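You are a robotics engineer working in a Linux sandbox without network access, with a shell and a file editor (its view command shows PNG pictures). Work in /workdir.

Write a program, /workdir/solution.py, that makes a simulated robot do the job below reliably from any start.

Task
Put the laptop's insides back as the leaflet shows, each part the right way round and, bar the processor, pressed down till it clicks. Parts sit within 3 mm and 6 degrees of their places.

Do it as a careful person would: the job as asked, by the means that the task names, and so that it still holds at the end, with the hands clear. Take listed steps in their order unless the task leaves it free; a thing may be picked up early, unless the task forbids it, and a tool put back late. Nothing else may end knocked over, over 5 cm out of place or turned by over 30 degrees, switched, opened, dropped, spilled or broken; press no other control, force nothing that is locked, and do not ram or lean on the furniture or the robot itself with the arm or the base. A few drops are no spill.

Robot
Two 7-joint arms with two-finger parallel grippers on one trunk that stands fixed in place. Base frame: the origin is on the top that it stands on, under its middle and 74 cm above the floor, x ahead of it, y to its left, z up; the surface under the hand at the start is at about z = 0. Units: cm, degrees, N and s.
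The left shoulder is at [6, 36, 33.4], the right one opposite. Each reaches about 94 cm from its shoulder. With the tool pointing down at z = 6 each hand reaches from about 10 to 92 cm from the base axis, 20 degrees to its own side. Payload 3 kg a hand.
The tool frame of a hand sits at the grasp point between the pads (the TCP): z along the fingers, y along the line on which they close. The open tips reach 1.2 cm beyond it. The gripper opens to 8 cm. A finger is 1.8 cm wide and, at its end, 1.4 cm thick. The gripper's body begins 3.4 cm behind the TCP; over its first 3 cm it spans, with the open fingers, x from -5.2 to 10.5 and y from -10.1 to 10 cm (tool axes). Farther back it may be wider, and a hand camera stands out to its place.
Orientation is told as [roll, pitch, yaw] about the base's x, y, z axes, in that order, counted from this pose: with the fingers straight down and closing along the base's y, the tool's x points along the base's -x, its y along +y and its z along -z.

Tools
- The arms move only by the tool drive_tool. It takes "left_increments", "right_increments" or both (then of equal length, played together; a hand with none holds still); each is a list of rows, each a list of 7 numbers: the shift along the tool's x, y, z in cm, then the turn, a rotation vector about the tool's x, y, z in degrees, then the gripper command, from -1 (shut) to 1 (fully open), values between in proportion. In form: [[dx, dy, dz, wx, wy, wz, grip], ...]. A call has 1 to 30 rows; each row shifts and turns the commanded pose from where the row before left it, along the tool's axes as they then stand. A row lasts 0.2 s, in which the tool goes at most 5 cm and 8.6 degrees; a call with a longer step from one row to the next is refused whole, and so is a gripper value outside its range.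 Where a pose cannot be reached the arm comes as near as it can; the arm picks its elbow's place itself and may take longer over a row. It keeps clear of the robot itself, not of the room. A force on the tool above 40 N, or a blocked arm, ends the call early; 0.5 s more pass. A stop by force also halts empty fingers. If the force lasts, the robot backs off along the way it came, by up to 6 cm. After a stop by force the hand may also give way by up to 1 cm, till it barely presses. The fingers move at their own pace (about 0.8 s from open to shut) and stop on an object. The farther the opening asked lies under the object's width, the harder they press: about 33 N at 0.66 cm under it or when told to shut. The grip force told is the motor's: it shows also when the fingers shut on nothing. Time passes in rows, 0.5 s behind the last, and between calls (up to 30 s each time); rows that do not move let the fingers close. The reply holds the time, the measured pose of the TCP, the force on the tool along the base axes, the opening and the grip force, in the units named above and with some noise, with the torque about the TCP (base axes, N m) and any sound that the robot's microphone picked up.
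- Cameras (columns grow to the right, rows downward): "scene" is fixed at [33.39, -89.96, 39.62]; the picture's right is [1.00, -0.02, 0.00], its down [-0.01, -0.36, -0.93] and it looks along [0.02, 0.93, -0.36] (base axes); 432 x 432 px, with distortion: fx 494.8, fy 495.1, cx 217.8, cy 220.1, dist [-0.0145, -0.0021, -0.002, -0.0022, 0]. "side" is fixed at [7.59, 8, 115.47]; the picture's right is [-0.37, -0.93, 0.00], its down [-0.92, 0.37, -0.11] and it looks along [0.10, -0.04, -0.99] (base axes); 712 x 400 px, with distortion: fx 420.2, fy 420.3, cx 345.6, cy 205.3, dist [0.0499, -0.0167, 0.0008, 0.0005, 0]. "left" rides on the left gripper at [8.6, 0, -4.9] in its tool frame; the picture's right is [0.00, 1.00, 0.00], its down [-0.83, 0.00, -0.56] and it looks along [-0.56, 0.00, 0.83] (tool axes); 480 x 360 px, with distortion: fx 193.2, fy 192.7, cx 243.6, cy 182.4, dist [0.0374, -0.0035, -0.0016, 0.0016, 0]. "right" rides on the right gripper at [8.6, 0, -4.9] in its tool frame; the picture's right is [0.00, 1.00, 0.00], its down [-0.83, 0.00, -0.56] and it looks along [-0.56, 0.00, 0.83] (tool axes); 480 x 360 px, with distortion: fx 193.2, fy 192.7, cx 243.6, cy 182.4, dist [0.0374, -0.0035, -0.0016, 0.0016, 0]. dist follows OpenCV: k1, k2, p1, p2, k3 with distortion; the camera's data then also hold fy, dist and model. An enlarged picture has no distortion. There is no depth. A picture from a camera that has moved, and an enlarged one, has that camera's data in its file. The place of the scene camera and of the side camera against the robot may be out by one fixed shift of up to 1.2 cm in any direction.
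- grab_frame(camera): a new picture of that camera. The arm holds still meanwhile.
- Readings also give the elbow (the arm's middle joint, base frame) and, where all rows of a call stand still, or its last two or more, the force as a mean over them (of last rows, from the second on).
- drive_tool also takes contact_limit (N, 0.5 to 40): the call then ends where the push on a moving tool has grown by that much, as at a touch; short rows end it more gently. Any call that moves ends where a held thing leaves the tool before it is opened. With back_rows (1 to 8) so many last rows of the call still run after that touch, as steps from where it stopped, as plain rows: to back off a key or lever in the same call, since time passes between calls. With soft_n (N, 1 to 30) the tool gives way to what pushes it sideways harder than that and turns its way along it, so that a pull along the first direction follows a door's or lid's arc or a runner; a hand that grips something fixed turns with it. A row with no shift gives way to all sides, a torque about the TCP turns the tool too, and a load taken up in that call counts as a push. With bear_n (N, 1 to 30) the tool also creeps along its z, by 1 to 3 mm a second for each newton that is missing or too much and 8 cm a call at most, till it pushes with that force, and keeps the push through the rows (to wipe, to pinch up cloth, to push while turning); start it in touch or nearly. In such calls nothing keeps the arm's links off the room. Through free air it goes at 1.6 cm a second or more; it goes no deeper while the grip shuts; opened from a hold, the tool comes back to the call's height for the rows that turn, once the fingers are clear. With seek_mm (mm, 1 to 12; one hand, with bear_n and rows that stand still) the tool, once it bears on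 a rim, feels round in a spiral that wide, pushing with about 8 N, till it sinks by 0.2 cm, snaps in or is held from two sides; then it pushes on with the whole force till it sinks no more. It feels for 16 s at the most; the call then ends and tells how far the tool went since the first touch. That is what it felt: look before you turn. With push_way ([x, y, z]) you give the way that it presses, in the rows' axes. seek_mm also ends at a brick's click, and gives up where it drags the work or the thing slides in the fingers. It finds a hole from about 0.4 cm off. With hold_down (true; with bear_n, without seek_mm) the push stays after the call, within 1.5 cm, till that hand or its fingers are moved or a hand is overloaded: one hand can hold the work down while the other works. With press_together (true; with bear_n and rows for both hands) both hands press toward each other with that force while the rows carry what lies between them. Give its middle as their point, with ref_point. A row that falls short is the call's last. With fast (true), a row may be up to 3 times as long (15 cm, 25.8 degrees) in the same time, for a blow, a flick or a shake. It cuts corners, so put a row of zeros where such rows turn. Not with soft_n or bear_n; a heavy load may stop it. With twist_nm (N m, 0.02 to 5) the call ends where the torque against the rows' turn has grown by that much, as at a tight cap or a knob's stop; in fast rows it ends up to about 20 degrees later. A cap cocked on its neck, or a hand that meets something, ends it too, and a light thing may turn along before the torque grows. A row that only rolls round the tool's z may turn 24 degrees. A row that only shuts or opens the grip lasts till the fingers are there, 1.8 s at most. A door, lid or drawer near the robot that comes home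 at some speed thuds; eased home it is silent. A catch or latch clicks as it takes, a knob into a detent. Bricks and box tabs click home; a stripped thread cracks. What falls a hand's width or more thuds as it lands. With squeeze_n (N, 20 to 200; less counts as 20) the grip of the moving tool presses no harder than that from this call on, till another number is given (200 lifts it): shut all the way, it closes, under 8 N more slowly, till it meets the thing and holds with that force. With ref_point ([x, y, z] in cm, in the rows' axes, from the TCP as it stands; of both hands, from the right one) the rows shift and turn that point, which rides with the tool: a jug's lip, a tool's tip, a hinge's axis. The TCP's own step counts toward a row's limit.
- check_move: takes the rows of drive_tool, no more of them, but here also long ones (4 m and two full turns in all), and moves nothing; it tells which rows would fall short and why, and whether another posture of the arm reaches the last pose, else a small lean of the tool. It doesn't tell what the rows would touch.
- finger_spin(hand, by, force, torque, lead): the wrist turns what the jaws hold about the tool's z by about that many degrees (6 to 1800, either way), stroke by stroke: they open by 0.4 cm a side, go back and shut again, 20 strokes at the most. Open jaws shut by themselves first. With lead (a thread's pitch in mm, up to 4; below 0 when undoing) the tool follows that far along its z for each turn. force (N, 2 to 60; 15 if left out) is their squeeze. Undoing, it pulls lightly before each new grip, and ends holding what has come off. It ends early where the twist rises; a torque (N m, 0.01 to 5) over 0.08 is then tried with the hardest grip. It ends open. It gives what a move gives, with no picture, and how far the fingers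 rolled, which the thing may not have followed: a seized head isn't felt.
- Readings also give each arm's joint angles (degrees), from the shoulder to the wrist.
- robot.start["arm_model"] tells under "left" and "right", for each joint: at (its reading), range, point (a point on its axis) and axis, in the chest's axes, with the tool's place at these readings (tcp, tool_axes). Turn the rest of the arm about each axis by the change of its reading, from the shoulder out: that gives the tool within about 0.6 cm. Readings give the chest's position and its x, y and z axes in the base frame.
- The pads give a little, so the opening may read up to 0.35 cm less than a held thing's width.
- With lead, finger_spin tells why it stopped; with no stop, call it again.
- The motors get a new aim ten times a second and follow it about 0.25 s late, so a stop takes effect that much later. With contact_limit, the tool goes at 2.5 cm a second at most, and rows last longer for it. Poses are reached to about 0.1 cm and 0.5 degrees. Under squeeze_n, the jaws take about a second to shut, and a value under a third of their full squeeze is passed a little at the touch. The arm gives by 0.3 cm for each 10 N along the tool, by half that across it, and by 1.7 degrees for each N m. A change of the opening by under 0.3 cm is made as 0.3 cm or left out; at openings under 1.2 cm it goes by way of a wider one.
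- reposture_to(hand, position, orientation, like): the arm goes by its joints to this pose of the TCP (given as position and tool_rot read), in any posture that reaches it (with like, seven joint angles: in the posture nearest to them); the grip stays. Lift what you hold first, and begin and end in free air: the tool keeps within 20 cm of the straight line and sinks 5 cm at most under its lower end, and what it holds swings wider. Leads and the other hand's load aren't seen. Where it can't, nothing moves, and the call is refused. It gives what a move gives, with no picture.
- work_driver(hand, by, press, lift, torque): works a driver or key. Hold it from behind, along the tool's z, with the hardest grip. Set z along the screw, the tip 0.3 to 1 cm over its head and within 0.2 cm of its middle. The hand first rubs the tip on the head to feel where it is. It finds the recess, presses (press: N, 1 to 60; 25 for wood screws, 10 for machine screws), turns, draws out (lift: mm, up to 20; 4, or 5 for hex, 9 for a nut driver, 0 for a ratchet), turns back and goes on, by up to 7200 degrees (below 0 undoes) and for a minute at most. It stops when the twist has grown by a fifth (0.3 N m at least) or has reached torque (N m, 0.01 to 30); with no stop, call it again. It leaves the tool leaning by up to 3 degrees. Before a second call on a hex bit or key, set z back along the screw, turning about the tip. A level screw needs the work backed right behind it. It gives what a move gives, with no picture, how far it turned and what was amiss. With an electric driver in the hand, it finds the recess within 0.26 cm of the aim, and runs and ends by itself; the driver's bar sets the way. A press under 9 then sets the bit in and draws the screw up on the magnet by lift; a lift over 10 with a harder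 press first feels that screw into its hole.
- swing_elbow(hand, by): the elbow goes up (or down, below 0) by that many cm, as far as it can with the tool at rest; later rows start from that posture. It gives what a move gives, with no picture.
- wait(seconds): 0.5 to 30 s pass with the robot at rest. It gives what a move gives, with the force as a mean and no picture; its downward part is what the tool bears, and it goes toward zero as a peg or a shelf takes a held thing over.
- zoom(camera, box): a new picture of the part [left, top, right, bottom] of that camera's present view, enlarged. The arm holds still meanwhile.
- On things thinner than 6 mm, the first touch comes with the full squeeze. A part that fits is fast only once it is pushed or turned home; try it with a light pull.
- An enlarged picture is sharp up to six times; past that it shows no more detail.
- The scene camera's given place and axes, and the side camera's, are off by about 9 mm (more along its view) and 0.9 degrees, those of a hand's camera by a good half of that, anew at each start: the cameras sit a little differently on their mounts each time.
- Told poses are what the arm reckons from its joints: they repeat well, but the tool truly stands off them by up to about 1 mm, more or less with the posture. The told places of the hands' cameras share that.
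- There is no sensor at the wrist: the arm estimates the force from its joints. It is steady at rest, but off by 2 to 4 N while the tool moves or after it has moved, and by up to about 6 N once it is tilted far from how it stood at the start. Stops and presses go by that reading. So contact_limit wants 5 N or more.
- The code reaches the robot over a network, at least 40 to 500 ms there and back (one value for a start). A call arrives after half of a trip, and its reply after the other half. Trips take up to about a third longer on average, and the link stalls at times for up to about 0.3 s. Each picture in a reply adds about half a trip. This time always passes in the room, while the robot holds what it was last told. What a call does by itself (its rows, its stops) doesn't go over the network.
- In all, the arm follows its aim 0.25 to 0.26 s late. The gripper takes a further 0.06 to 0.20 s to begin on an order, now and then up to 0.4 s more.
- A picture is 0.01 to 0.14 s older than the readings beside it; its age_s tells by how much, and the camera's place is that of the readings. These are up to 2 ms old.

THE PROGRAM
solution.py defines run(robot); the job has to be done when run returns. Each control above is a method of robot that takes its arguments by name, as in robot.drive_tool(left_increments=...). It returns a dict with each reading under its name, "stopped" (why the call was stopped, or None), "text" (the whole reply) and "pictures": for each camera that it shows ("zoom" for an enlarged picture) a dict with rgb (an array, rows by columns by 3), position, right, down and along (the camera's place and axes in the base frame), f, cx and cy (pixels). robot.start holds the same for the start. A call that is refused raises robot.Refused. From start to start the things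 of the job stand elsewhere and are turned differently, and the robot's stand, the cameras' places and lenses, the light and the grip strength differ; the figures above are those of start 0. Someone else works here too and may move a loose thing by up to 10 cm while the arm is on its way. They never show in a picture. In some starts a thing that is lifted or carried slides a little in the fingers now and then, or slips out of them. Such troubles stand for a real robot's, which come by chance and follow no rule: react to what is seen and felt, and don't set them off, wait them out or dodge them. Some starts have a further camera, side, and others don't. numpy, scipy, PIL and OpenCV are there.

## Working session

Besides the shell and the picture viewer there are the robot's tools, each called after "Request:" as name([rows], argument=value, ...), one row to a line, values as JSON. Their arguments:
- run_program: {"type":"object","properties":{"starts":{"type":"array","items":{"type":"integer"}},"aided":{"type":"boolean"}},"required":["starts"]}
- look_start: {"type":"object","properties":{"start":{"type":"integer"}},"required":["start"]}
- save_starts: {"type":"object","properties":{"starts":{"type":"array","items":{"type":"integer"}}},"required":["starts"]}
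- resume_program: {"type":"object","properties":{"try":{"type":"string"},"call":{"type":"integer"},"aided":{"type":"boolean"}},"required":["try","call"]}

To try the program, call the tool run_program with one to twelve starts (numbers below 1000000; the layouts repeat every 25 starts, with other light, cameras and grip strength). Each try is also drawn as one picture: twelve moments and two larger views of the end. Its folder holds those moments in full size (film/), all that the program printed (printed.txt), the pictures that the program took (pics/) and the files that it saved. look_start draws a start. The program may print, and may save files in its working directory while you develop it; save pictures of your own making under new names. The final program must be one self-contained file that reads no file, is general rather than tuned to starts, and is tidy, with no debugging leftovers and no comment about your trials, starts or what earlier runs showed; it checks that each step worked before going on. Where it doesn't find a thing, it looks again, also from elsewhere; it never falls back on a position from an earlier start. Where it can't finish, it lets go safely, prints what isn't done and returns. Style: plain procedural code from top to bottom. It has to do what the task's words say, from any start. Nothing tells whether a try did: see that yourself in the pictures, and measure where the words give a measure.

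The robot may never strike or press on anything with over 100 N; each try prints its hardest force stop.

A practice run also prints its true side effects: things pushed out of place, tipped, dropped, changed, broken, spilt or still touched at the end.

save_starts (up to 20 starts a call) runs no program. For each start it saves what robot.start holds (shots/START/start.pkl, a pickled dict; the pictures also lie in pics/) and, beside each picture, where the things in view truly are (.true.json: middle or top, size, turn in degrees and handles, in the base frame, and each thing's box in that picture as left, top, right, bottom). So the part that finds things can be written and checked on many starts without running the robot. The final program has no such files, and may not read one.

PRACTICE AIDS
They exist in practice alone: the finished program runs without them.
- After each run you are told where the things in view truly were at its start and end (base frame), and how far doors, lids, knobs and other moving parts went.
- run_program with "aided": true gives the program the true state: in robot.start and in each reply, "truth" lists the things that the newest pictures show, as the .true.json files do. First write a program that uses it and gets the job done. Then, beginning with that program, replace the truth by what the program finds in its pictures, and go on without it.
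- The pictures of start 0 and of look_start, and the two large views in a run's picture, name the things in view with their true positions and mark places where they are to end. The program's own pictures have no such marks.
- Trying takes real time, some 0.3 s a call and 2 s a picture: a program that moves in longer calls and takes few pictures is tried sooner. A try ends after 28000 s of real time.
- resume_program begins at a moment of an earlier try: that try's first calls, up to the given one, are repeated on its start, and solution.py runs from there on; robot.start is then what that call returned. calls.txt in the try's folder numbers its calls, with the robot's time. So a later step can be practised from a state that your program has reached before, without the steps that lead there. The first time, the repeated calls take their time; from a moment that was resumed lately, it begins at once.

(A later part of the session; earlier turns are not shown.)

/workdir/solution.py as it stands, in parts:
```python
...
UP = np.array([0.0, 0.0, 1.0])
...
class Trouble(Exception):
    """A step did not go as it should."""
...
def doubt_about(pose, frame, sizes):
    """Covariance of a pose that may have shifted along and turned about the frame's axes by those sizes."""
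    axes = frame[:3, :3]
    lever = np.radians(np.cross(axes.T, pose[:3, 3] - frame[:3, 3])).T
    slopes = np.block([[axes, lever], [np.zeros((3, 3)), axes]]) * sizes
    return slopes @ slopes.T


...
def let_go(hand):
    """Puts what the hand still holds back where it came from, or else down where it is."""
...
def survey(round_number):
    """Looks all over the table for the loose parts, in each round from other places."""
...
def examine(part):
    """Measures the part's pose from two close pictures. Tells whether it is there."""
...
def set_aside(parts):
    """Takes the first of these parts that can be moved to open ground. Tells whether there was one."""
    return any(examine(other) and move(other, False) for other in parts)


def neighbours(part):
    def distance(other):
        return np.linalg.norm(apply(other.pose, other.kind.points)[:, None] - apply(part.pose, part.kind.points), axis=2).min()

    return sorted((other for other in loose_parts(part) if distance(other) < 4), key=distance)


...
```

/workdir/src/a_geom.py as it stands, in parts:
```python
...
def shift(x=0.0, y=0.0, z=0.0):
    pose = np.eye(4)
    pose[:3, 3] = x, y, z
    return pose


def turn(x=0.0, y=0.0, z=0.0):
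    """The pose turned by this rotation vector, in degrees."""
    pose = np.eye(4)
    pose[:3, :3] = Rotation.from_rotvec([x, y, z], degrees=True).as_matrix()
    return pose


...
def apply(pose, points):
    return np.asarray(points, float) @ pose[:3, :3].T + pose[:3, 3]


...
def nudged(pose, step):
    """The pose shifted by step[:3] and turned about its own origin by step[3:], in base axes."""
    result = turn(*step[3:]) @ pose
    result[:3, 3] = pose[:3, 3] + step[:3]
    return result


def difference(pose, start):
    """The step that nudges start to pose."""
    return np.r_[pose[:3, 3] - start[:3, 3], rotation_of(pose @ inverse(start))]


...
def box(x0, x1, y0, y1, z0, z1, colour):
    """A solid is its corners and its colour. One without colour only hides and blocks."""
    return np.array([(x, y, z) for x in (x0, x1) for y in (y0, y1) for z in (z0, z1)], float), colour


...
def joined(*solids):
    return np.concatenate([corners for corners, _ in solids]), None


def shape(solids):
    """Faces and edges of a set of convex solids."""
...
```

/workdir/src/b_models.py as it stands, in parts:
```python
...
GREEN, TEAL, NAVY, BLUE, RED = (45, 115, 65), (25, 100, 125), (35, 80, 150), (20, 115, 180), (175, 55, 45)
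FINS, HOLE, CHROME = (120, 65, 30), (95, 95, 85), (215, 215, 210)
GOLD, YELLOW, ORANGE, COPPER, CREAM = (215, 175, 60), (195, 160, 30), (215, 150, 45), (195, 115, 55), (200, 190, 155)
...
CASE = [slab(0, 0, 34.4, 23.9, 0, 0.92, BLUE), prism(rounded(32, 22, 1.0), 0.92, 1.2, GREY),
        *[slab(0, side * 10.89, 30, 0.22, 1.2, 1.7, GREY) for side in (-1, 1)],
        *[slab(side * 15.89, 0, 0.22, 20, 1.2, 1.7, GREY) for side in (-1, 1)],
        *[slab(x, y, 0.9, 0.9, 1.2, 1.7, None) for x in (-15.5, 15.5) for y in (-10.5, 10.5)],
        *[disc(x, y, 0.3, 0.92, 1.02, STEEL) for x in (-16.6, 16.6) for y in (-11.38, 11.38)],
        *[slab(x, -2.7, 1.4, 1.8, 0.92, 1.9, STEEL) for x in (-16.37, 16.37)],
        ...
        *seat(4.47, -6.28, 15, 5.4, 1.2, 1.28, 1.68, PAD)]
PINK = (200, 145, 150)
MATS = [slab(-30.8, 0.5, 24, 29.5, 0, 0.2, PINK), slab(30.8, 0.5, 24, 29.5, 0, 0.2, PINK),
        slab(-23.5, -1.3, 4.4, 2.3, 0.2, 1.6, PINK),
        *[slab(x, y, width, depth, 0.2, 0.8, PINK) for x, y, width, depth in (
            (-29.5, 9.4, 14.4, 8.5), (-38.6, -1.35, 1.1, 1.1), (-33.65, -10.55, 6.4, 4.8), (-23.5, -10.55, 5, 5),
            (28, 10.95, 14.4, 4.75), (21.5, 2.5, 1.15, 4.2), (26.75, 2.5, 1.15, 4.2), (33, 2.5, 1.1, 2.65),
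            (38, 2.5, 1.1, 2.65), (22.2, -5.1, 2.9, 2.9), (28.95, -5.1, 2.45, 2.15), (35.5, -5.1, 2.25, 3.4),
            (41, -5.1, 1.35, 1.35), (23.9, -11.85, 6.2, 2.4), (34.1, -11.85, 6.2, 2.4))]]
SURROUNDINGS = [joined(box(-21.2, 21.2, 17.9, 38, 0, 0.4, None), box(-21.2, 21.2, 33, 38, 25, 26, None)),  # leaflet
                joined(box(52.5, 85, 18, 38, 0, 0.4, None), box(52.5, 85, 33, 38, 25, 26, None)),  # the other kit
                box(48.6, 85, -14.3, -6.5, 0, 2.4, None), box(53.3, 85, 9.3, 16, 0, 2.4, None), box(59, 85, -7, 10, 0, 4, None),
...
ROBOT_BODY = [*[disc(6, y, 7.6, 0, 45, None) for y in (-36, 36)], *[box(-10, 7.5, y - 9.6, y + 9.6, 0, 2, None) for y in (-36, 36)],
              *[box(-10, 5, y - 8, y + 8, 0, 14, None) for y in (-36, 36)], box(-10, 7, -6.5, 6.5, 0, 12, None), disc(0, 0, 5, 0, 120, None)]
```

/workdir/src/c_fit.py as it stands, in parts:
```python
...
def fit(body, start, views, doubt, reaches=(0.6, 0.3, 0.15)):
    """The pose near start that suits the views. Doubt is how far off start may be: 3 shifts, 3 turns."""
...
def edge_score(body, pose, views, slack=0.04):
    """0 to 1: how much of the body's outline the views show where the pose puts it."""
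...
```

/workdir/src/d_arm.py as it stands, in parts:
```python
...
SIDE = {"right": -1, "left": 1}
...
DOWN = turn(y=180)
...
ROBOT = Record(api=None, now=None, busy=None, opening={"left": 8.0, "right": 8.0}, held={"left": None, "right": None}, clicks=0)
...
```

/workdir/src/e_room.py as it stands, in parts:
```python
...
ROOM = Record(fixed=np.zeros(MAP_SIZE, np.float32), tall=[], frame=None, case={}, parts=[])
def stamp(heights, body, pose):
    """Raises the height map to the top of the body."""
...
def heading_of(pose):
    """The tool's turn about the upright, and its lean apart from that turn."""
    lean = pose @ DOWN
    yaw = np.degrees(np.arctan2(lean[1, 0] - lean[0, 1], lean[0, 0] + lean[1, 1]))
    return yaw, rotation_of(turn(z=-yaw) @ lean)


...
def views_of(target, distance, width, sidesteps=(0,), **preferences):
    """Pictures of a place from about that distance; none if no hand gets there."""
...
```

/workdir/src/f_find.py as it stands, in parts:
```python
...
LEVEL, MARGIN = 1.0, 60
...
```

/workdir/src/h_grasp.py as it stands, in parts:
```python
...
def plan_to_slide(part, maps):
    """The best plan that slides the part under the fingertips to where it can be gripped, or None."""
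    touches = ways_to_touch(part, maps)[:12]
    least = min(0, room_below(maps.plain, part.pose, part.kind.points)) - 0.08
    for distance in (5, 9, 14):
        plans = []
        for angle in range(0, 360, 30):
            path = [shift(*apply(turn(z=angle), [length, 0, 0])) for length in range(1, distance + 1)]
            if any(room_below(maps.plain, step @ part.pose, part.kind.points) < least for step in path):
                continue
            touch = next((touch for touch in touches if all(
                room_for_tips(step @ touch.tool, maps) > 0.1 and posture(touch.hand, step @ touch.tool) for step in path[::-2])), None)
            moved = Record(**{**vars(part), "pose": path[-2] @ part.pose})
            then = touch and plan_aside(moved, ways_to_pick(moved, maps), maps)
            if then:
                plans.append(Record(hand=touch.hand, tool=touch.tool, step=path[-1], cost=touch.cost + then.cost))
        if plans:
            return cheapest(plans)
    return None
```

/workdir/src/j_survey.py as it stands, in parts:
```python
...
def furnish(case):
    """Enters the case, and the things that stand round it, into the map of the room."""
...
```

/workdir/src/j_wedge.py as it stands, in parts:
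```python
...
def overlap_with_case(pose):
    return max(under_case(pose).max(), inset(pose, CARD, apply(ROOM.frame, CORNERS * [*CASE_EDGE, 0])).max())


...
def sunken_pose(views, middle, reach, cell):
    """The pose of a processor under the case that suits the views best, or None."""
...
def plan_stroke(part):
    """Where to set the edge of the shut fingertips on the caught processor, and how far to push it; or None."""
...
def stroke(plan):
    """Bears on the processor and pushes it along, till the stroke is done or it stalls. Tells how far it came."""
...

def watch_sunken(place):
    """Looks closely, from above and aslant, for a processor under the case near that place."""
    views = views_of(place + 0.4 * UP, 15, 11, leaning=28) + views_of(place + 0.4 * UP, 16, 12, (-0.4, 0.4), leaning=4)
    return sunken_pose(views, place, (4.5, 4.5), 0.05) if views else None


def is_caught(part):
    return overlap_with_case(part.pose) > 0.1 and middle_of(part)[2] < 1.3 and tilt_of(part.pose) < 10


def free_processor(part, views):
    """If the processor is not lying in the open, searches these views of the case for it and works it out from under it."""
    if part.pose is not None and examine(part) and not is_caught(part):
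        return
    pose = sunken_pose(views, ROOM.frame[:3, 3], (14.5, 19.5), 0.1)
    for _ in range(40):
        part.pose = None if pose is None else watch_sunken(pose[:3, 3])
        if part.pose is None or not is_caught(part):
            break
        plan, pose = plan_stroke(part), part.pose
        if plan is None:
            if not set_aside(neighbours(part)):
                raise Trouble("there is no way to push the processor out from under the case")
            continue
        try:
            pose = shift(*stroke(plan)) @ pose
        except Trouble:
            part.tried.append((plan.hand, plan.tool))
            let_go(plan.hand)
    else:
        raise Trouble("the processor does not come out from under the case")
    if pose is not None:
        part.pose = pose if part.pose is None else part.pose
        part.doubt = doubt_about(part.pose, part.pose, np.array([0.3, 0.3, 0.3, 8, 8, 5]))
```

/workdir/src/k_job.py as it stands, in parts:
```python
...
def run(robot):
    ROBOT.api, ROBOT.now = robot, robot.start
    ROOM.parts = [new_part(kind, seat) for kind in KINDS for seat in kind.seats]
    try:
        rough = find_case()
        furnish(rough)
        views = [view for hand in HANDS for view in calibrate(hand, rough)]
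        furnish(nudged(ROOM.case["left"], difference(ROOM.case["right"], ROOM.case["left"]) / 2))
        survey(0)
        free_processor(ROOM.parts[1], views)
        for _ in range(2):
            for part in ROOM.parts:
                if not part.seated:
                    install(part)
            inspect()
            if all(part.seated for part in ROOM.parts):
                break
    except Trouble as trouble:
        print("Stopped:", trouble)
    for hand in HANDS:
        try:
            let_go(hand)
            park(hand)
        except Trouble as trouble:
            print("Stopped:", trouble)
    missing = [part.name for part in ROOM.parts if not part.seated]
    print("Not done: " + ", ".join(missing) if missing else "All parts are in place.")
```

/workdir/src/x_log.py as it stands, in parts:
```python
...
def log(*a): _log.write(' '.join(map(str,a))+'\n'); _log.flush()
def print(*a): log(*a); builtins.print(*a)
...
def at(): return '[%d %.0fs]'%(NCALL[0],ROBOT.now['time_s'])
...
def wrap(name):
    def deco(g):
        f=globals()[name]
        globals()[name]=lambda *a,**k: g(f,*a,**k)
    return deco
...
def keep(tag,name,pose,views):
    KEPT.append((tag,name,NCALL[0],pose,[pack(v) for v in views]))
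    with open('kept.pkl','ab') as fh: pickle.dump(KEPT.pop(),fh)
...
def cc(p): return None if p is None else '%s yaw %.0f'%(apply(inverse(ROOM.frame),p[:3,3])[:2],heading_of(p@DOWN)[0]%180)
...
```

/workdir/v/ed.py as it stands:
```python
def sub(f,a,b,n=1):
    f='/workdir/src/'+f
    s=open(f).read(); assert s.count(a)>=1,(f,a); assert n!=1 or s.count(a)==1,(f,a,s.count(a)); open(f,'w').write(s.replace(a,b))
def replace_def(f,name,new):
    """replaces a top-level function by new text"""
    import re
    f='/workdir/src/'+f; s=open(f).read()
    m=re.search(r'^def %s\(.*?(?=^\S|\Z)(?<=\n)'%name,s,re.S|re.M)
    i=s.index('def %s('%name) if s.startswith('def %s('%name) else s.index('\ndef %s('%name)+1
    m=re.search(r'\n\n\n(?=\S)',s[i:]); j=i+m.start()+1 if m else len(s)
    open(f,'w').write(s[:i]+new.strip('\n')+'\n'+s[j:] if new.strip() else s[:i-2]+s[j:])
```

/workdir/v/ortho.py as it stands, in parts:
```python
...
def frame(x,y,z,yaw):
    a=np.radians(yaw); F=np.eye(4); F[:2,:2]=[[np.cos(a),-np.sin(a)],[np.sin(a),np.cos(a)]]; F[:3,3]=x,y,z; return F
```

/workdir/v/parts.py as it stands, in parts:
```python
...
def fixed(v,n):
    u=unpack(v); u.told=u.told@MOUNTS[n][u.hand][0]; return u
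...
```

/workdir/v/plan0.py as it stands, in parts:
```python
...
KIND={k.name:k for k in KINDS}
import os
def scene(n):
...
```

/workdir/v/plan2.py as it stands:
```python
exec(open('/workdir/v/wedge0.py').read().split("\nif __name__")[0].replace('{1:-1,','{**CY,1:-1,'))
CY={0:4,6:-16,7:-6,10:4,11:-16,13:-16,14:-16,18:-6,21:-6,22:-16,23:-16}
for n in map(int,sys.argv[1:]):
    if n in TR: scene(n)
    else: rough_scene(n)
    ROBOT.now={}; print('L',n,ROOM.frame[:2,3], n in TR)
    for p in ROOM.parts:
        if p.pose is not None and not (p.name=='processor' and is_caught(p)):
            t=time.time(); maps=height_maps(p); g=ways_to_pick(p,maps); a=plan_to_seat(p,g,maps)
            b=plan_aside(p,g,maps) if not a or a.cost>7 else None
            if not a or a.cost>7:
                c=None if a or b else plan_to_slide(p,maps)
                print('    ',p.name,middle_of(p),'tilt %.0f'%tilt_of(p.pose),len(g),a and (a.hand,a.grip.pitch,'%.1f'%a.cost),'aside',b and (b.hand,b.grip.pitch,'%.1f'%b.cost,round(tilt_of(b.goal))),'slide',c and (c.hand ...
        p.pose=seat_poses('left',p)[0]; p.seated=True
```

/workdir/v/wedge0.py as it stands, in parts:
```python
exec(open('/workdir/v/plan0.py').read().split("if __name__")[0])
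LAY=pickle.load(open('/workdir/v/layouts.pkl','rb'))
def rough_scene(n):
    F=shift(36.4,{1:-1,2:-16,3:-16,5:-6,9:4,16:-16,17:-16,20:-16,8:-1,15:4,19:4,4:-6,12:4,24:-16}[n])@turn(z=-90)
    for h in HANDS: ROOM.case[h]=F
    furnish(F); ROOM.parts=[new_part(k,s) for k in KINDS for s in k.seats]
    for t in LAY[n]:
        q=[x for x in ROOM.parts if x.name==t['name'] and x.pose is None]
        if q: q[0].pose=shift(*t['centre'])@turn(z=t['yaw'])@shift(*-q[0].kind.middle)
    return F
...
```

View /tmp/a.png

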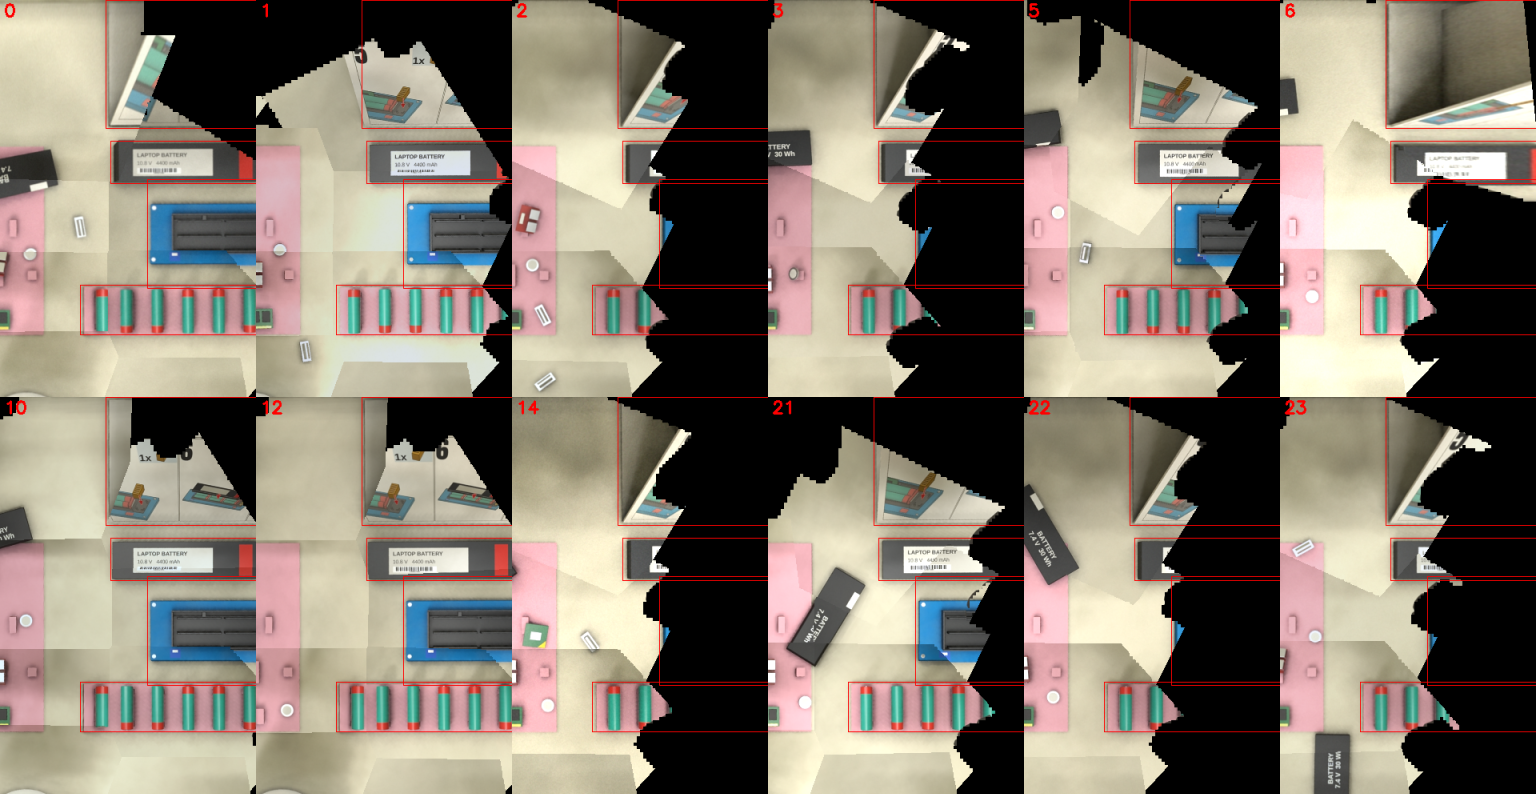

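```bash
cd /workdir && python3 - <<'E'
import sys; sys.path.insert(0,'v')
from ed import *
sub('b_models.py','''SURROUNDINGS = [joined(box(-21.2, 21.2, 17.9, 38, 0, 0.4, None), box(-21.2, 21.2, 33, 38, 25, 26, None)),  # leaflet
                joined(box(52.5,''','''LEAFLET = [(np.r_[box(-21, 21, 0, 0.35, 0, 0.2, None)[0], box(-21, 21, 15, 15.35, 25.3, 25.5, None)[0]], PAPER),
           box(-21, 21, 0.3, 19.8, 0, 0.25, PAPER)]
SURROUNDINGS = [joined(box(52.5,''')
sub('b_models.py','PINK = (200, 145, 150)\n','')
sub('b_models.py','FINS, HOLE, CHROME = (120, 65, 30), (95, 95, 85), (215, 215, 210)','FINS, HOLE, CHROME, PINK, PAPER = (120, 65, 30), (95, 95, 85), (215, 215, 210), (200, 145, 150), (205, 200, 185)')
replace_def('j_survey.py','furnish','''def furnish(case, leaflet=None):
    """Enters the case, and the things that stand round it, into the map. Till it is found, the leaflet gets ample room."""
    ROOM.frame = shift(*case[:2, 3]) @ turn(z=heading_of(case @ DOWN)[0])
    stands = [ROOM.frame @ shift(x, 16.5) for x in (-4.5, 4.5)] if leaflet is None else [leaflet]
    ROOM.tall = [(shape(ROBOT_BODY), np.eye(4)), (shape(SURROUNDINGS), ROOM.frame), *[(shape([joined(*LEAFLET)]), pose) for pose in stands]]
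    ROOM.fixed[:] = 0
    for body, pose in [*ROOM.tall, (shape(CASE + MATS), ROOM.frame)]:
        stamp(ROOM.fixed, body, pose)


def find_leaflet():
    """The pose of the leaflet's stand, from pictures of its lower corners, or None."""
    body = shape(LEAFLET)
    views = [view for side in (-1, 1) for view in views_of(apply(ROOM.frame, [-23 * side * SIDE[ROBOT.busy] ** 2, 15, LEVEL]), 32, 36)]
    for view in views:
        view.hiding = view.hiding[:1]
    poses = [fit(body, ROOM.frame @ shift(x, 18.3) @ turn(z=yaw), views, [1, 1, 0.01, 0.01, 0.01, 2], (1.5, 0.8, 0.4))
             for x in (-4, -2, 0, 2, 4) for yaw in (-3, 0, 3)]
    best = max(poses, key=lambda pose: edge_score(body, pose, views, 0.15))
    return best if edge_score(body, best, views, 0.15) > 0.3 else None
''')
sub('j_survey.py','for side in (-1, 1) for view in views_of(apply(ROOM.frame, [-23 * side * SIDE[ROBOT.busy] ** 2, 15, LEVEL]), 32, 36)]','for x in (-23, 23) for view in views_of(apply(ROOM.frame, [x, 15, LEVEL]), 32, 36)]')
sub('k_job.py','''        furnish(nudged(ROOM.case["left"], difference(ROOM.case["right"], ROOM.case["left"]) / 2))
''','''        furnish(nudged(ROOM.case["left"], difference(ROOM.case["right"], ROOM.case["left"]) / 2), find_leaflet())
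''')
sub('h_grasp.py','for distance in (5, 9, 14):','for distance in (5, 9, 3, 14, 22):')
open('src/x_log.py','a').write('''@wrap('find_leaflet')
def _(f):
    p=f(); keep('leaflet','',p,LAST[-2:]); log('leaflet',at(),cc(p),p is not None and edge_score(shape(LEAFLET),p,LAST[-2:],0.15)); return p
''')
s=open('v/plan0.py').read().replace('''furnish(nudged(ROOM.case["left"], difference(ROOM.case["right"], ROOM.case["left"]) / 2))''','''F=nudged(ROOM.case["left"], difference(ROOM.case["right"], ROOM.case["left"]) / 2); furnish(F,F@shift(*LEAF.get(n,(0,18.2)),-F[2,3]))''').replace("import os","LEAF={0:(3.7,18.1),1:(-2.7,18.5),22:(-2.4,18.2),23:(2.25,19),18:(-2.4,18.5)}")
open('v/plan0.py','w').write(s)
s=open('v/wedge0.py').read().replace('furnish(F);','furnish(F,F@shift(*LEAF.get(n,(0,18.2))));'); open('v/wedge0.py','w').write(s)
E
export OMP_NUM_THREADS=1 OPENBLAS_NUM_THREADS=1; timeout 570 python3 v/plan2.py 23 18
```

```text
L 23 [ 36.35 -16.04] True
L 18 [36.4 -6. ] False
     lid hinge [ 64.5 -28.4   0.6] tilt 0 0 None aside None slide ('right', 46, array([-7.79, -4.5 ]), '2.4') [] 5s
```

```bash
cd /workdir && python3 - <<'E'
import sys; sys.path.insert(0,'v')
from ed import *
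replace_def('j_wedge.py','watch_sunken','''def watch_sunken(part):
    """Looks closely, from above and aslant, for the processor under the case. Tells whether it is near where it should be."""
    place = part.pose[:3, 3] + 0.8 * UP
    views = views_of(place, 15, 11, leaning=28) + views_of(place, 16, 12, (-0.4, 0.4), leaning=4)
    pose = sunken_pose(views, place, (4.5, 4.5), 0.05) if views else None
    part.pose = part.pose if pose is None else pose
    part.doubt = doubt_about(part.pose, part.pose, np.array([0.3, 0.3, 0.3, 8, 8, 5]))
    return pose is not None
''')
sub('j_wedge.py','overlap_with_case(part.pose) > 0.1 and','overlap_with_case(part.pose) > 0 and')
replace_def('j_wedge.py','free_processor','''def is_found_caught(part, views):
    """Searches for the processor in the open and, in these and further views, under the case. Tells whether it is there."""
    for round_number in range(1, 5):
        if part.pose is not None and examine(part) and not is_caught(part):
            return False
        views = views or [view for x, y in ((-10, -5), (-10, 5), (0, 5), (0, -5), (10, -5), (10, 5)) for leaning in (28, 4)
                          for view in views_of(apply(ROOM.frame, [x, y, 2]), 20, 22, (-0.4, 0.4), leaning=leaning)]
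        part.pose, views = sunken_pose(views, ROOM.frame[:3, 3], (14.5, 19.5), 0.1), []
        if part.pose is not None and watch_sunken(part):
            return is_caught(part)
        survey(round_number)
    raise Trouble("the processor was not found")


def free_processor(part, views):
    """Works the processor out from under the case, if it is caught there."""
    caught = is_found_caught(part, views)
    for _ in range(45):
        if not caught:
            return
        plan, near = plan_stroke(part), neighbours(part)
        if not plan and not near:
            break
        try:
            if plan:
                part.pose = shift(*stroke(plan)) @ part.pose
            else:
                set_aside(near)
        except Trouble:
            part.tried += [(plan.hand, plan.tool)] if plan else []
            let_go(ROBOT.busy)
        caught = is_caught(part) if watch_sunken(part) else is_found_caught(part, [])
    raise Trouble("the processor does not come out from under the case")
''')
E
v/build log && python3 -m pyflakes solution.py 2>/dev/null | head; export OMP_NUM_THREADS=1; python3 -c "
exec(open('solution.py').read()); print('ok')"; cp -r src old/src_0320
```

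```text
ok
```

Request:
run_program(starts=[2,4,12,16,17,24,6,10,13,22,23,18])

```text
start 2: the simulator could not run this start; take another

start 4: the program did not end by itself; ended at 123 s after 119 calls; force stops 0; side effects: none; picture: runs/031_start4/film.png
truly, at the start (base frame, cm): processor middle [25.6, -20.7, 1.1], turned -116.0 degrees; main board middle [51.0, 31.4, 1.6], turned -96.0 degrees; cooling fan middle [21.2, -12.4, 1.1], turned 64.0 degrees; hard drive middle [22.2, 27.0, 1.0], turned 29.0 degrees; flat battery middle [52.7, -42.3, 1.0], turned -59.0 degrees; speaker middle [38.9, -27.5, 1.4], turned -90.0 degrees; speaker middle [38.8, -34.5, 0.8], turned -92.0 degrees; lid hinge middle [47.9, -29.9, 1.4], turned 10.0 degrees; lid hinge middle [32.3, -30.0, 1.3], turned -157.0 degrees; power jack middle [30.3, 17.8, 0.8], turned -32.0 degrees; port board middle [31.4, -41.5, 1.3], turned -90.0 degrees; memory stick middle [24.6, -30.0, 1.0], turned -90.0 degrees; memory stick middle [24.6, -40.2, 1.0], turned -90.0 degrees; radio card middle [31.4, -35.0, 1.0], turned -90.0 degrees; coin cell middle [35.9, -47.3, 0.4], turned -72.0 degrees; heat sink middle [14.7, 1.7, 0.9], turned 57.0 degrees
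truly, at the end (base frame, cm): processor middle [25.6, -20.7, 1.1], turned -116.0 degrees; main board middle [51.0, 31.4, 1.6], turned -96.0 degrees; cooling fan middle [21.2, -12.4, 1.1], turned 64.0 degrees; hard drive middle [22.2, 27.0, 1.0], turned 29.0 degrees; flat battery middle [52.7, -42.3, 1.0], turned -59.0 degrees; speaker middle [38.9, -27.5, 1.4], turned -90.0 degrees; speaker middle [38.8, -34.5, 0.8], turned -92.0 degrees; lid hinge middle [47.9, -29.9, 1.4], turned 10.0 degrees; lid hinge middle [32.3, -30.0, 1.3], turned -157.0 degrees; power jack middle [30.3, 17.8, 0.8], turned -32.0 degrees; port board middle [31.4, -41.5, 1.3], turned -90.0 degrees; memory stick middle [24.6, -30.0, 1.0], turned -90.0 degrees; memory stick middle [24.6, -40.2, 1.0], turned -90.0 degrees; radio card middle [31.4, -35.0, 1.0], turned -90.0 degrees; coin cell middle [35.9, -47.3, 0.4], turned -72.0 degrees; heat sink middle [14.7, 1.7, 0.9], turned 57.0 degrees

start 12: the simulator could not run this start; take another

start 16: the program did not end by itself; ended at 109 s after 119 calls; force stops 0; side effects: none; picture: runs/031_start16/film.png
truly, at the start (base frame, cm): processor middle [41.6, -30.8, 1.0], turned -103.0 degrees; main board middle [39.2, 28.0, 1.4], turned 110.0 degrees; cooling fan middle [19.0, -2.4, 0.6], turned 61.0 degrees; hard drive middle [23.0, 14.8, 1.1], turned 172.0 degrees; flat battery middle [51.8, -51.8, 1.1], turned -2.0 degrees; speaker middle [38.9, -37.5, 1.4], turned -90.0 degrees; speaker middle [38.5, -41.1, 0.8], turned -92.0 degrees; lid hinge middle [51.3, -26.4, 0.6], turned 73.0 degrees; lid hinge middle [15.3, -60.8, 0.6], turned -104.0 degrees; power jack middle [13.2, 22.4, 0.6],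 turned 62.0 degrees; port board middle [31.4, -51.5, 1.3], turned -90.0 degrees; memory stick middle [24.6, -40.0, 1.0], turned -90.0 degrees; memory stick middle [36.8, -50.0, 0.8], turned -88.0 degrees; radio card middle [31.4, -45.0, 1.0], turned -90.0 degrees; coin cell middle [29.3, -56.1, 0.4], turned -111.0 degrees; heat sink middle [17.9, -11.5, 1.2], turned -18.0 degrees
truly, at the end (base frame, cm): processor middle [41.6, -30.8, 1.0], turned -103.0 degrees; main board middle [39.2, 28.0, 1.4], turned 110.0 degrees; cooling fan middle [19.0, -2.4, 0.6], turned 61.0 degrees; hard drive middle [23.0, 14.8, 1.1], turned 172.0 degrees; flat battery middle [51.8, -51.8, 1.1], turned -2.0 degrees; speaker middle [38.9, -37.5, 1.4], turned -90.0 degrees; speaker middle [38.5, -41.1, 0.8], turned -92.0 degrees; lid hinge middle [51.3, -26.4, 0.6], turned 73.0 degrees; lid hinge middle [15.3, -60.8, 0.6], turned -104.0 degrees; power jack middle [13.2, 22.4, 0.6], turned 62.0 degrees; port board middle [31.4, -51.5, 1.3], turned -90.0 degrees; memory stick middle [24.6, -40.0, 1.0], turned -90.0 degrees; memory stick middle [36.8, -50.0, 0.8], turned -88.0 degrees; radio card middle [31.4, -45.0, 1.0], turned -90.0 degrees; coin cell middle [29.3, -56.1, 0.4], turned -111.0 degrees; heat sink middle [17.9, -11.5, 1.2], turned -18.0 degrees

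start 17: the program did not end by itself; ended at 123 s after 119 calls; force stops 0; side effects: none; picture: runs/031_start17/film.png
truly, at the start (base frame, cm): processor middle [24.7, -25.2, 1.1], turned -156.0 degrees; main board middle [48.0, 26.7, 1.3], turned -170.0 degrees; cooling fan middle [12.7, -17.2, 0.6], turned -72.0 degrees; hard drive middle [16.6, 5.0, 0.4], turned 114.0 degrees; flat battery middle [40.3, -59.9, 0.9], turned -98.0 degrees; speaker middle [40.3, -39.1, 1.0], turned -84.0 degrees; speaker middle [40.6, -44.3, 0.8], turned -91.0 degrees; lid hinge middle [49.6, -54.6, 0.8], turned 88.0 degrees; lid hinge middle [49.5, -32.5, 0.6], turned -106.0 degrees; power jack middle [57.6, 9.4, 0.6], turned 75.0 degrees; port board middle [37.8, -49.0, 1.3], turned -84.0 degrees; memory stick middle [24.6, -40.0, 1.0], turned -90.0 degrees; memory stick middle [24.6, -50.2, 1.0], turned -90.0 degrees; radio card middle [31.4, -45.0, 1.0], turned -90.0 degrees; coin cell middle [27.9, -56.7, 0.4], turned -105.0 degrees; heat sink middle [22.5, 21.5, 1.1], turned -164.0 degrees
truly, at the end (base frame, cm): processor middle [24.7, -25.2, 1.1], turned -156.0 degrees; main board middle [48.0, 26.7, 1.3], turned -170.0 degrees; cooling fan middle [12.7, -17.2, 0.6], turned -72.0 degrees; hard drive middle [16.6, 5.0, 0.4], turned 114.0 degrees; flat battery middle [40.3, -59.9, 0.9], turned -98.0 degrees; speaker middle [40.3, -39.1, 1.0], turned -84.0 degrees; speaker middle [40.6, -44.3, 0.8], turned -91.0 degrees; lid hinge middle [49.6, -54.6, 0.8], turned 88.0 degrees; lid hinge middle [49.5, -32.5, 0.6], turned -106.0 degrees; power jack middle [57.6, 9.4, 0.6], turned 75.0 degrees; port board middle [37.8, -49.0, 1.3],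 turned -84.0 degrees; memory stick middle [24.6, -40.0, 1.0], turned -90.0 degrees; memory stick middle [24.6, -50.2, 1.0], turned -90.0 degrees; radio card middle [31.4, -45.0, 1.0], turned -90.0 degrees; coin cell middle [27.9, -56.7, 0.4], turned -105.0 degrees; heat sink middle [22.5, 21.5, 1.1], turned -164.0 degrees

start 24: the program did not end by itself; ended at 133 s after 119 calls; force stops 0; side effects: none; picture: runs/031_start24/film.png
truly, at the start (base frame, cm): processor middle [31.0, -32.7, 1.1], turned 77.0 degrees; main board middle [48.6, 25.3, 1.4], turned 89.0 degrees; cooling fan middle [30.7, 7.8, 1.1], turned 83.0 degrees; hard drive middle [19.1, 22.9, 0.5], turned 165.0 degrees; flat battery middle [47.1, -52.1, 1.2], turned -20.0 degrees; speaker middle [38.9, -37.5, 1.4], turned -90.0 degrees; speaker middle [39.6, -41.1, 1.1], turned -98.0 degrees; lid hinge middle [8.9, -46.9, 0.6], turned 102.0 degrees; lid hinge middle [16.7, -47.5, 0.6], turned 35.0 degrees; power jack middle [58.1, 11.3, 0.6], turned -49.0 degrees; port board middle [31.4, -51.5, 1.3], turned -90.0 degrees; memory stick middle [24.6, -40.0, 1.0], turned -90.0 degrees; memory stick middle [24.6, -50.2, 1.0], turned -90.0 degrees; radio card middle [31.3, -44.2, 1.0], turned -90.0 degrees; coin cell middle [34.6, -56.5, 0.4], turned -113.0 degrees; heat sink middle [22.9, -8.5, 0.9], turned 93.0 degrees
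truly, at the end (base frame, cm): processor middle [31.0, -32.7, 1.1], turned 77.0 degrees; main board middle [48.6, 25.3, 1.4], turned 89.0 degrees; cooling fan middle [30.7, 7.8, 1.1], turned 83.0 degrees; hard drive middle [19.1, 22.9, 0.5], turned 165.0 degrees; flat battery middle [47.1, -52.1, 1.2], turned -20.0 degrees; speaker middle [38.9, -37.5, 1.4], turned -90.0 degrees; speaker middle [39.6, -41.1, 1.1], turned -98.0 degrees; lid hinge middle [8.9, -46.9, 0.6], turned 102.0 degrees; lid hinge middle [16.7, -47.5, 0.6], turned 35.0 degrees; power jack middle [58.1, 11.3, 0.6], turned -49.0 degrees; port board middle [31.4, -51.5, 1.3], turned -90.0 degrees; memory stick middle [24.6, -40.0, 1.0], turned -90.0 degrees; memory stick middle [24.6, -50.2, 1.0], turned -90.0 degrees; radio card middle [31.3, -44.2, 1.0], turned -90.0 degrees; coin cell middle [34.6, -56.5, 0.4], turned -113.0 degrees; heat sink middle [22.9, -8.5, 0.9], turned 93.0 degrees

start 6: the program ran to its end; ended at 1396 s after 763 calls; force stops 1, the hardest at 40 N; side effects: none; picture: runs/031_start6/film.png
truly, at the start (base frame, cm): processor middle [22.6, -23.1, 0.8], turned -50.0 degrees; main board middle [48.7, 16.3, 1.7], turned 134.0 degrees; cooling fan middle [24.4, 16.1, 1.4], turned 175.0 degrees; hard drive middle [14.2, -17.3, 0.4], turned -109.0 degrees; flat battery middle [58.6, -46.7, 0.5], turned 96.0 degrees; speaker middle [37.3, -39.2, 1.0], turned -86.0 degrees; speaker middle [38.9, -42.7, 1.4], turned -90.0 degrees; lid hinge middle [50.8, -20.9, 0.6], turned 28.0 degrees; lid hinge middle [8.9, -51.3, 0.6], turned -13.0 degrees; power jack middle [25.1, 23.2, 0.8], turned 85.0 degrees; port board middle [31.4, -51.5, 1.3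], turned -90.0 degrees; memory stick middle [24.6, -40.0, 1.0], turned -90.0 degrees; memory stick middle [24.6, -50.2, 1.0], turned -90.0 degrees; radio card middle [37.7, -49.1, 1.0], turned -115.0 degrees; coin cell middle [28.1, -57.0, 0.4], turned -92.0 degrees; heat sink middle [16.8, 6.9, 1.1], turned 16.0 degrees
truly, at the end (base frame, cm): processor middle [42.8, -12.7, 2.3], turned -90.0 degrees; main board middle [41.2, -17.5, 2.4], turned -90.0 degrees; cooling fan middle [38.4, -3.8, 1.9], turned -90.0 degrees; hard drive middle [30.1, -7.9, 1.8], turned -90.0 degrees; flat battery middle [30.1, -20.5, 1.8], turned -90.0 degrees; speaker middle [29.6, -30.3, 1.9], turned 90.0 degrees; speaker middle [29.6, -1.7, 1.9], turned 90.0 degrees; lid hinge middle [45.8, -29.2, 2.0], turned 90.0 degrees; lid hinge middle [45.8, -3.4, 2.0], turned -90.0 degrees; power jack middle [42.0, -30.6, 2.0], turned -90.0 degrees; port board middle [37.2, -30.0, 1.9], turned -91.0 degrees; memory stick middle [44.1, -22.1, 2.3], turned -90.0 degrees; memory stick middle [38.5, -22.1, 2.3], turned -90.0 degrees; radio card middle [37.7, -11.5, 2.3], turned -90.0 degrees; coin cell middle [37.6, -16.3, 2.3], turned 78.0 degrees; heat sink middle [42.8, -8.5, 2.5], turned -91.0 degrees
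All parts are in place.

start 10: the simulator could not run this start; take another

start 13: the program ran to its end; ended at 1526 s after 820 calls; force stops 2, the hardest at 40 N; side effects: none; picture: runs/031_start13/film.png
truly, at the start (base frame, cm): processor middle [15.4, -24.5, 0.2], turned 74.0 degrees; main board middle [43.9, 27.7, 1.1], turned 16.0 degrees; cooling fan middle [48.7, 5.1, 1.2], turned 78.0 degrees; hard drive middle [20.6, 16.3, 0.8], turned 75.0 degrees; flat battery middle [56.4, -49.0, 0.9], turned -168.0 degrees; speaker middle [37.3, -39.1, 0.8], turned -88.0 degrees; speaker middle [38.9, -42.7, 1.4], turned -90.0 degrees; lid hinge middle [27.9, -43.1, 0.8], turned 144.0 degrees; lid hinge middle [45.1, -42.0, 1.4], turned 127.0 degrees; power jack middle [26.8, 22.8, 0.8], turned -132.0 degrees; port board middle [37.0, -53.8, 1.2], turned -110.0 degrees; memory stick middle [24.6, -40.0, 1.0], turned -90.0 degrees; memory stick middle [24.6, -50.2, 1.0], turned -90.0 degrees; radio card middle [31.4, -45.0, 1.0], turned -90.0 degrees; coin cell middle [26.3, -57.2, 0.4], turned -101.0 degrees; heat sink middle [19.1, -15.6, 1.5], turned 0.0 degrees
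truly, at the end (base frame, cm): processor middle [42.7, -12.7, 2.3], turned -90.0 degrees; main board middle [41.2, -17.5, 2.4], turned -90.0 degrees; cooling fan middle [38.4, -3.8, 1.9], turned -90.0 degrees; hard drive middle [30.1, -7.9, 1.8], turned -90.0 degrees; flat battery middle [30.1, -20.5, 1.8], turned -90.0 degrees; speaker middle [29.6, -1.7, 1.9], turned 90.0 degrees; speaker middle [29.6, -30.3, 1.9], turned 90.0 degrees; lid hinge middle [45.8, -3.4, 2.0], turned -89.0 degrees; lid hinge middle [45.8, -29.2, 2.0], turned -90.0 degrees; power jack middle [42.0, -30.6, 2.0], turned -90.0 degrees; port board middle [37.2, -30.0, 1.9], turned -90.0 degrees; memory stick middle [44.0, -22.1, 2.3], turned -90.0 degrees; memory stick middle [38.4, -22.1, 2.3], turned -90.0 degrees; radio card middle [37.7, -11.5, 2.3], turned -90.0 degrees; coin cell middle [37.6, -16.3, 2.3], turned 88.0 degrees; heat sink middle [42.8, -8.5, 2.5], turned -91.0 degrees
All parts are in place.

start 22: the program ran to its end; ended at 1456 s after 714 calls; force stops 1, the hardest at 40 N; side effects: none; picture: runs/031_start22/film.png
truly, at the start (base frame, cm): processor middle [19.5, -11.6, 0.2], turned 2.0 degrees; main board middle [51.6, 20.1, 1.6], turned -128.0 degrees; cooling fan middle [9.7, -8.9, 0.6], turned 63.0 degrees; hard drive middle [29.3, 19.1, 1.1], turned 30.0 degrees; flat battery middle [52.8, -54.3, 0.6], turned -149.0 degrees; speaker middle [39.3, -37.5, 1.4], turned -92.0 degrees; speaker middle [40.5, -44.3, 0.8], turned -90.0 degrees; lid hinge middle [55.7, -41.1, 0.6], turned 119.0 degrees; lid hinge middle [28.6, -40.8, 0.8], turned 111.0 degrees; power jack middle [51.8, -7.3, 0.6], turned 161.0 degrees; port board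 middle [31.8, -51.5, 1.3], turned -86.0 degrees; memory stick middle [24.6, -40.0, 1.0], turned -90.0 degrees; memory stick middle [24.6, -50.2, 1.0], turned -90.0 degrees; radio card middle [31.4, -45.0, 1.0], turned -90.0 degrees; coin cell middle [27.6, -56.5, 0.4], turned -111.0 degrees; heat sink middle [13.0, 18.9, 0.9], turned 138.0 degrees
truly, at the end (base frame, cm): processor middle [42.8, -12.7, 2.3], turned -90.0 degrees; main board middle [41.2, -17.5, 2.4], turned -90.0 degrees; cooling fan middle [38.4, -3.8, 1.9], turned -90.0 degrees; hard drive middle [29.3, 19.1, 1.1], turned 30.0 degrees; flat battery middle [52.8, -54.3, 0.6], turned -149.0 degrees; speaker middle [39.3, -37.5, 1.4], turned -92.0 degrees; speaker middle [40.5, -44.3, 0.8], turned -90.0 degrees; lid hinge middle [45.8, -3.4, 2.0], turned 90.0 degrees; lid hinge middle [28.6, -40.8, 0.8], turned 111.0 degrees; power jack middle [51.8, -7.3, 0.6], turned 161.0 degrees; port board middle [31.8, -51.5, 1.3], turned -86.0 degrees; memory stick middle [38.4, -22.1, 2.3], turned -90.0 degrees; memory stick middle [44.0, -22.1, 2.3], turned -90.0 degrees; radio card middle [37.7, -11.5, 2.3], turned -90.0 degrees; heat sink middle [42.8, -8.6, 2.5], turned -91.0 degrees; battery cell middle [25.9, -67.5, 1.5], turned 90.0 degrees
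Stopped: the lid hinge is not in place; the last hitch was that the lid hinge is no longer where it was
Not done: lid hinge, port board, power jack, flat battery, hard drive, speaker, speaker

start 23: the program ran to its end; ended at 49 s after 50 calls; force stops 0; side effects: none; picture: runs/031_start23/film.png
truly, at the start (base frame, cm): processor middle [50.0, -42.2, 0.9], turned -73.0 degrees; main board middle [53.3, 16.0, 1.5], turned -126.0 degrees; cooling fan middle [10.4, -9.9, 0.6], turned 26.0 degrees; hard drive middle [12.2, -22.3, 0.4], turned 79.0 degrees; flat battery middle [14.3, -60.1, 0.5], turned -1.0 degrees; speaker middle [38.9, -37.5, 1.4], turned -90.0 degrees; speaker middle [38.1, -41.2, 1.0], turned -90.0 degrees; lid hinge middle [50.8, -55.6, 0.8], turned 119.0 degrees; lid hinge middle [12.6, -47.9, 0.6], turned -52.0 degrees; power jack middle [51.8, -11.7, 0.6], turned 42.0 degrees; port board middle [33.3, -51.6, 1.3], turned -96.0 degrees; memory stick middle [24.6, -40.0, 1.0], turned -90.0 degrees; memory stick middle [24.6, -50.2, 1.0], turned -90.0 degrees; radio card middle [31.4, -45.0, 1.0], turned -90.0 degrees; coin cell middle [37.1, -57.5, 0.4], turned -81.0 degrees; heat sink middle [23.2, 33.7, 0.9], turned -42.0 degrees
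truly, at the end (base frame, cm): processor middle [50.0, -42.2, 0.9], turned -73.0 degrees; main board middle [53.3, 16.0, 1.5], turned -126.0 degrees; cooling fan middle [10.4, -9.9, 0.6], turned 26.0 degrees; hard drive middle [12.2, -22.3, 0.4], turned 79.0 degrees; flat battery middle [14.3, -60.1, 0.5], turned -1.0 degrees; speaker middle [38.9, -37.5, 1.4], turned -90.0 degrees; speaker middle [38.1, -41.2, 1.0], turned -90.0 degrees; lid hinge middle [50.8, -55.6, 0.8], turned 119.0 degrees; power jack middle [51.8, -11.7, 0.6], turned 42.0 degrees; port board middle [33.3, -51.6, 1.3], turned -96.0 degrees; memory stick middle [24.6, -40.0, 1.0], turned -90.0 degrees; memory stick middle [24.6, -50.2, 1.0], turned -90.0 degrees; radio card middle [31.4, -45.0, 1.0], turned -90.0 degrees; coin cell middle [37.1, -57.5, 0.4], turned -81.0 degrees; heat sink middle [23.2, 33.7, 0.9], turned -42.0 degrees; battery cell middle [25.9, -67.5, 1.5], turned 90.0 degrees
Stopped: the left hand cannot reach [ 32. -20.  14.]
Not done: main board, processor, cooling fan, heat sink, coin cell, radio card, memory stick, memory stick, lid hinge, lid hinge, port board, power jack, flat battery, hard drive, speaker, speaker

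start 18: the simulator could not run this start; take another
```

```bash
cd /workdir; for d in runs/031_start*; do echo "$d $(tail -3 $d/log.txt | tr '\n' '|' | cut -c1-330) troubles $(grep -c TROUBLE $d/log.txt)"; done
```

```text
runs/031_start10 calib [29 23s] right [36.45  4.09  0.  ] yaw -90 tilt 0 [0.94 1.   1.07]|calib [55 54s] left [36.42  4.08 -0.  ] yaw -90 tilt 0 [0.82 0.87 0.93]|leaflet [61 66s] [-0.14 18.33] yaw 90 0.3908766269963899| troubles 0
runs/031_start12 calib [29 25s] right [36.49  3.95  0.  ] yaw -90 tilt 0 [1.08 1.11 1.15]|calib [55 58s] left [36.42  3.97 -0.  ] yaw -90 tilt 0 [1.02 1.03 1.04]|leaflet [61 70s] [ 0.17 18.16] yaw 90 0.5485303365487535| troubles 0
runs/031_start13 inspect speaker True [ 0.02 -0.02  0.05  0.33  0.21 -0.18]|All parts are in place.|end [820 1526s] cpu 129| troubles 1
runs/031_start16 calib [29 22s] right [ 36.37 -15.95   0.  ] yaw -90 tilt 0 [1.05 1.03 0.99]|calib [55 49s] left [ 36.37 -16.    -0.  ] yaw -90 tilt 0 [1.05 1.05 1.05]|leaflet [63 63s] [ 4.62 18.29] yaw 90 0.302312216646835| troubles 0
runs/031_start17 calib [29 24s] right [ 36.45 -15.97   0.  ] yaw -89 tilt 0 [1.06 1.16 1.2 ]|calib [55 52s] left [ 36.38 -16.03  -0.  ] yaw -90 tilt 0 [1.05 1.06 1.07]|leaflet [63 68s] [ 1.16 18.29] yaw 90 0.4459148013596257| troubles 0
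runs/031_start18 calib [29 28s] right [36.35 -6.06  0.  ] yaw -90 tilt 0 [1.02 1.08 1.17]|calib [55 60s] left [36.39 -5.92 -0.  ] yaw -90 tilt 0 [0.91 1.   1.11]|leaflet [63 78s] [-1.85 18.3 ] yaw 90 0.5567284131921102| troubles 0
runs/031_start2 calib [29 32s] right [ 36.49 -16.04   0.  ] yaw -90 tilt 0 [1.   1.07 1.12]|calib [55 67s] left [ 36.42 -16.    -0.  ] yaw -90 tilt 0 [1.03 1.09 1.14]|leaflet [63 85s] [ 0.06 18.25] yaw 85 0.5386941801780802| troubles 0
runs/031_start22 Stopped: the lid hinge is not in place; the last hitch was that the lid hinge is no longer where it was|Not done: lid hinge, port board, power jack, flat battery, hard drive, speaker, speaker|end [714 1456s] cpu 154| troubles 22
runs/031_start23 Stopped: the left hand cannot reach [ 32. -20.  14.]|Not done: main board, processor, cooling fan, heat sink, coin cell, radio card, memory stick, memory stick, lid hinge, lid hinge, port board, power jack, flat battery, hard drive, speaker, speaker|end [50 49s] cpu 7| troubles 1
runs/031_start24 calib [29 26s] right [ 36.29 -16.05   0.  ] yaw -90 tilt 0 [1.   0.99 1.  ]|calib [55 57s] left [ 36.31 -16.01  -0.  ] yaw -90 tilt 0 [0.95 0.99 1.06]|leaflet [63 73s] [-1.66 18.35] yaw 90 0.8481509148280264| troubles 0
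runs/031_start4 calib [29 23s] right [36.36 -6.04  0.  ] yaw -90 tilt 0 [1.09 1.15 1.16]|calib [55 52s] left [36.49 -6.04 -0.  ] yaw -90 tilt 0 [1.03 1.09 1.14]|leaflet [63 67s] [ 2.06 18.3 ] yaw 93 0.37051041096036186| troubles 0
runs/031_start6 inspect speaker True [-0.06 -0.04  0.05  0.31 -0.06  0.08]|All parts are in place.|end [763 1396s] cpu 126| troubles 0
```

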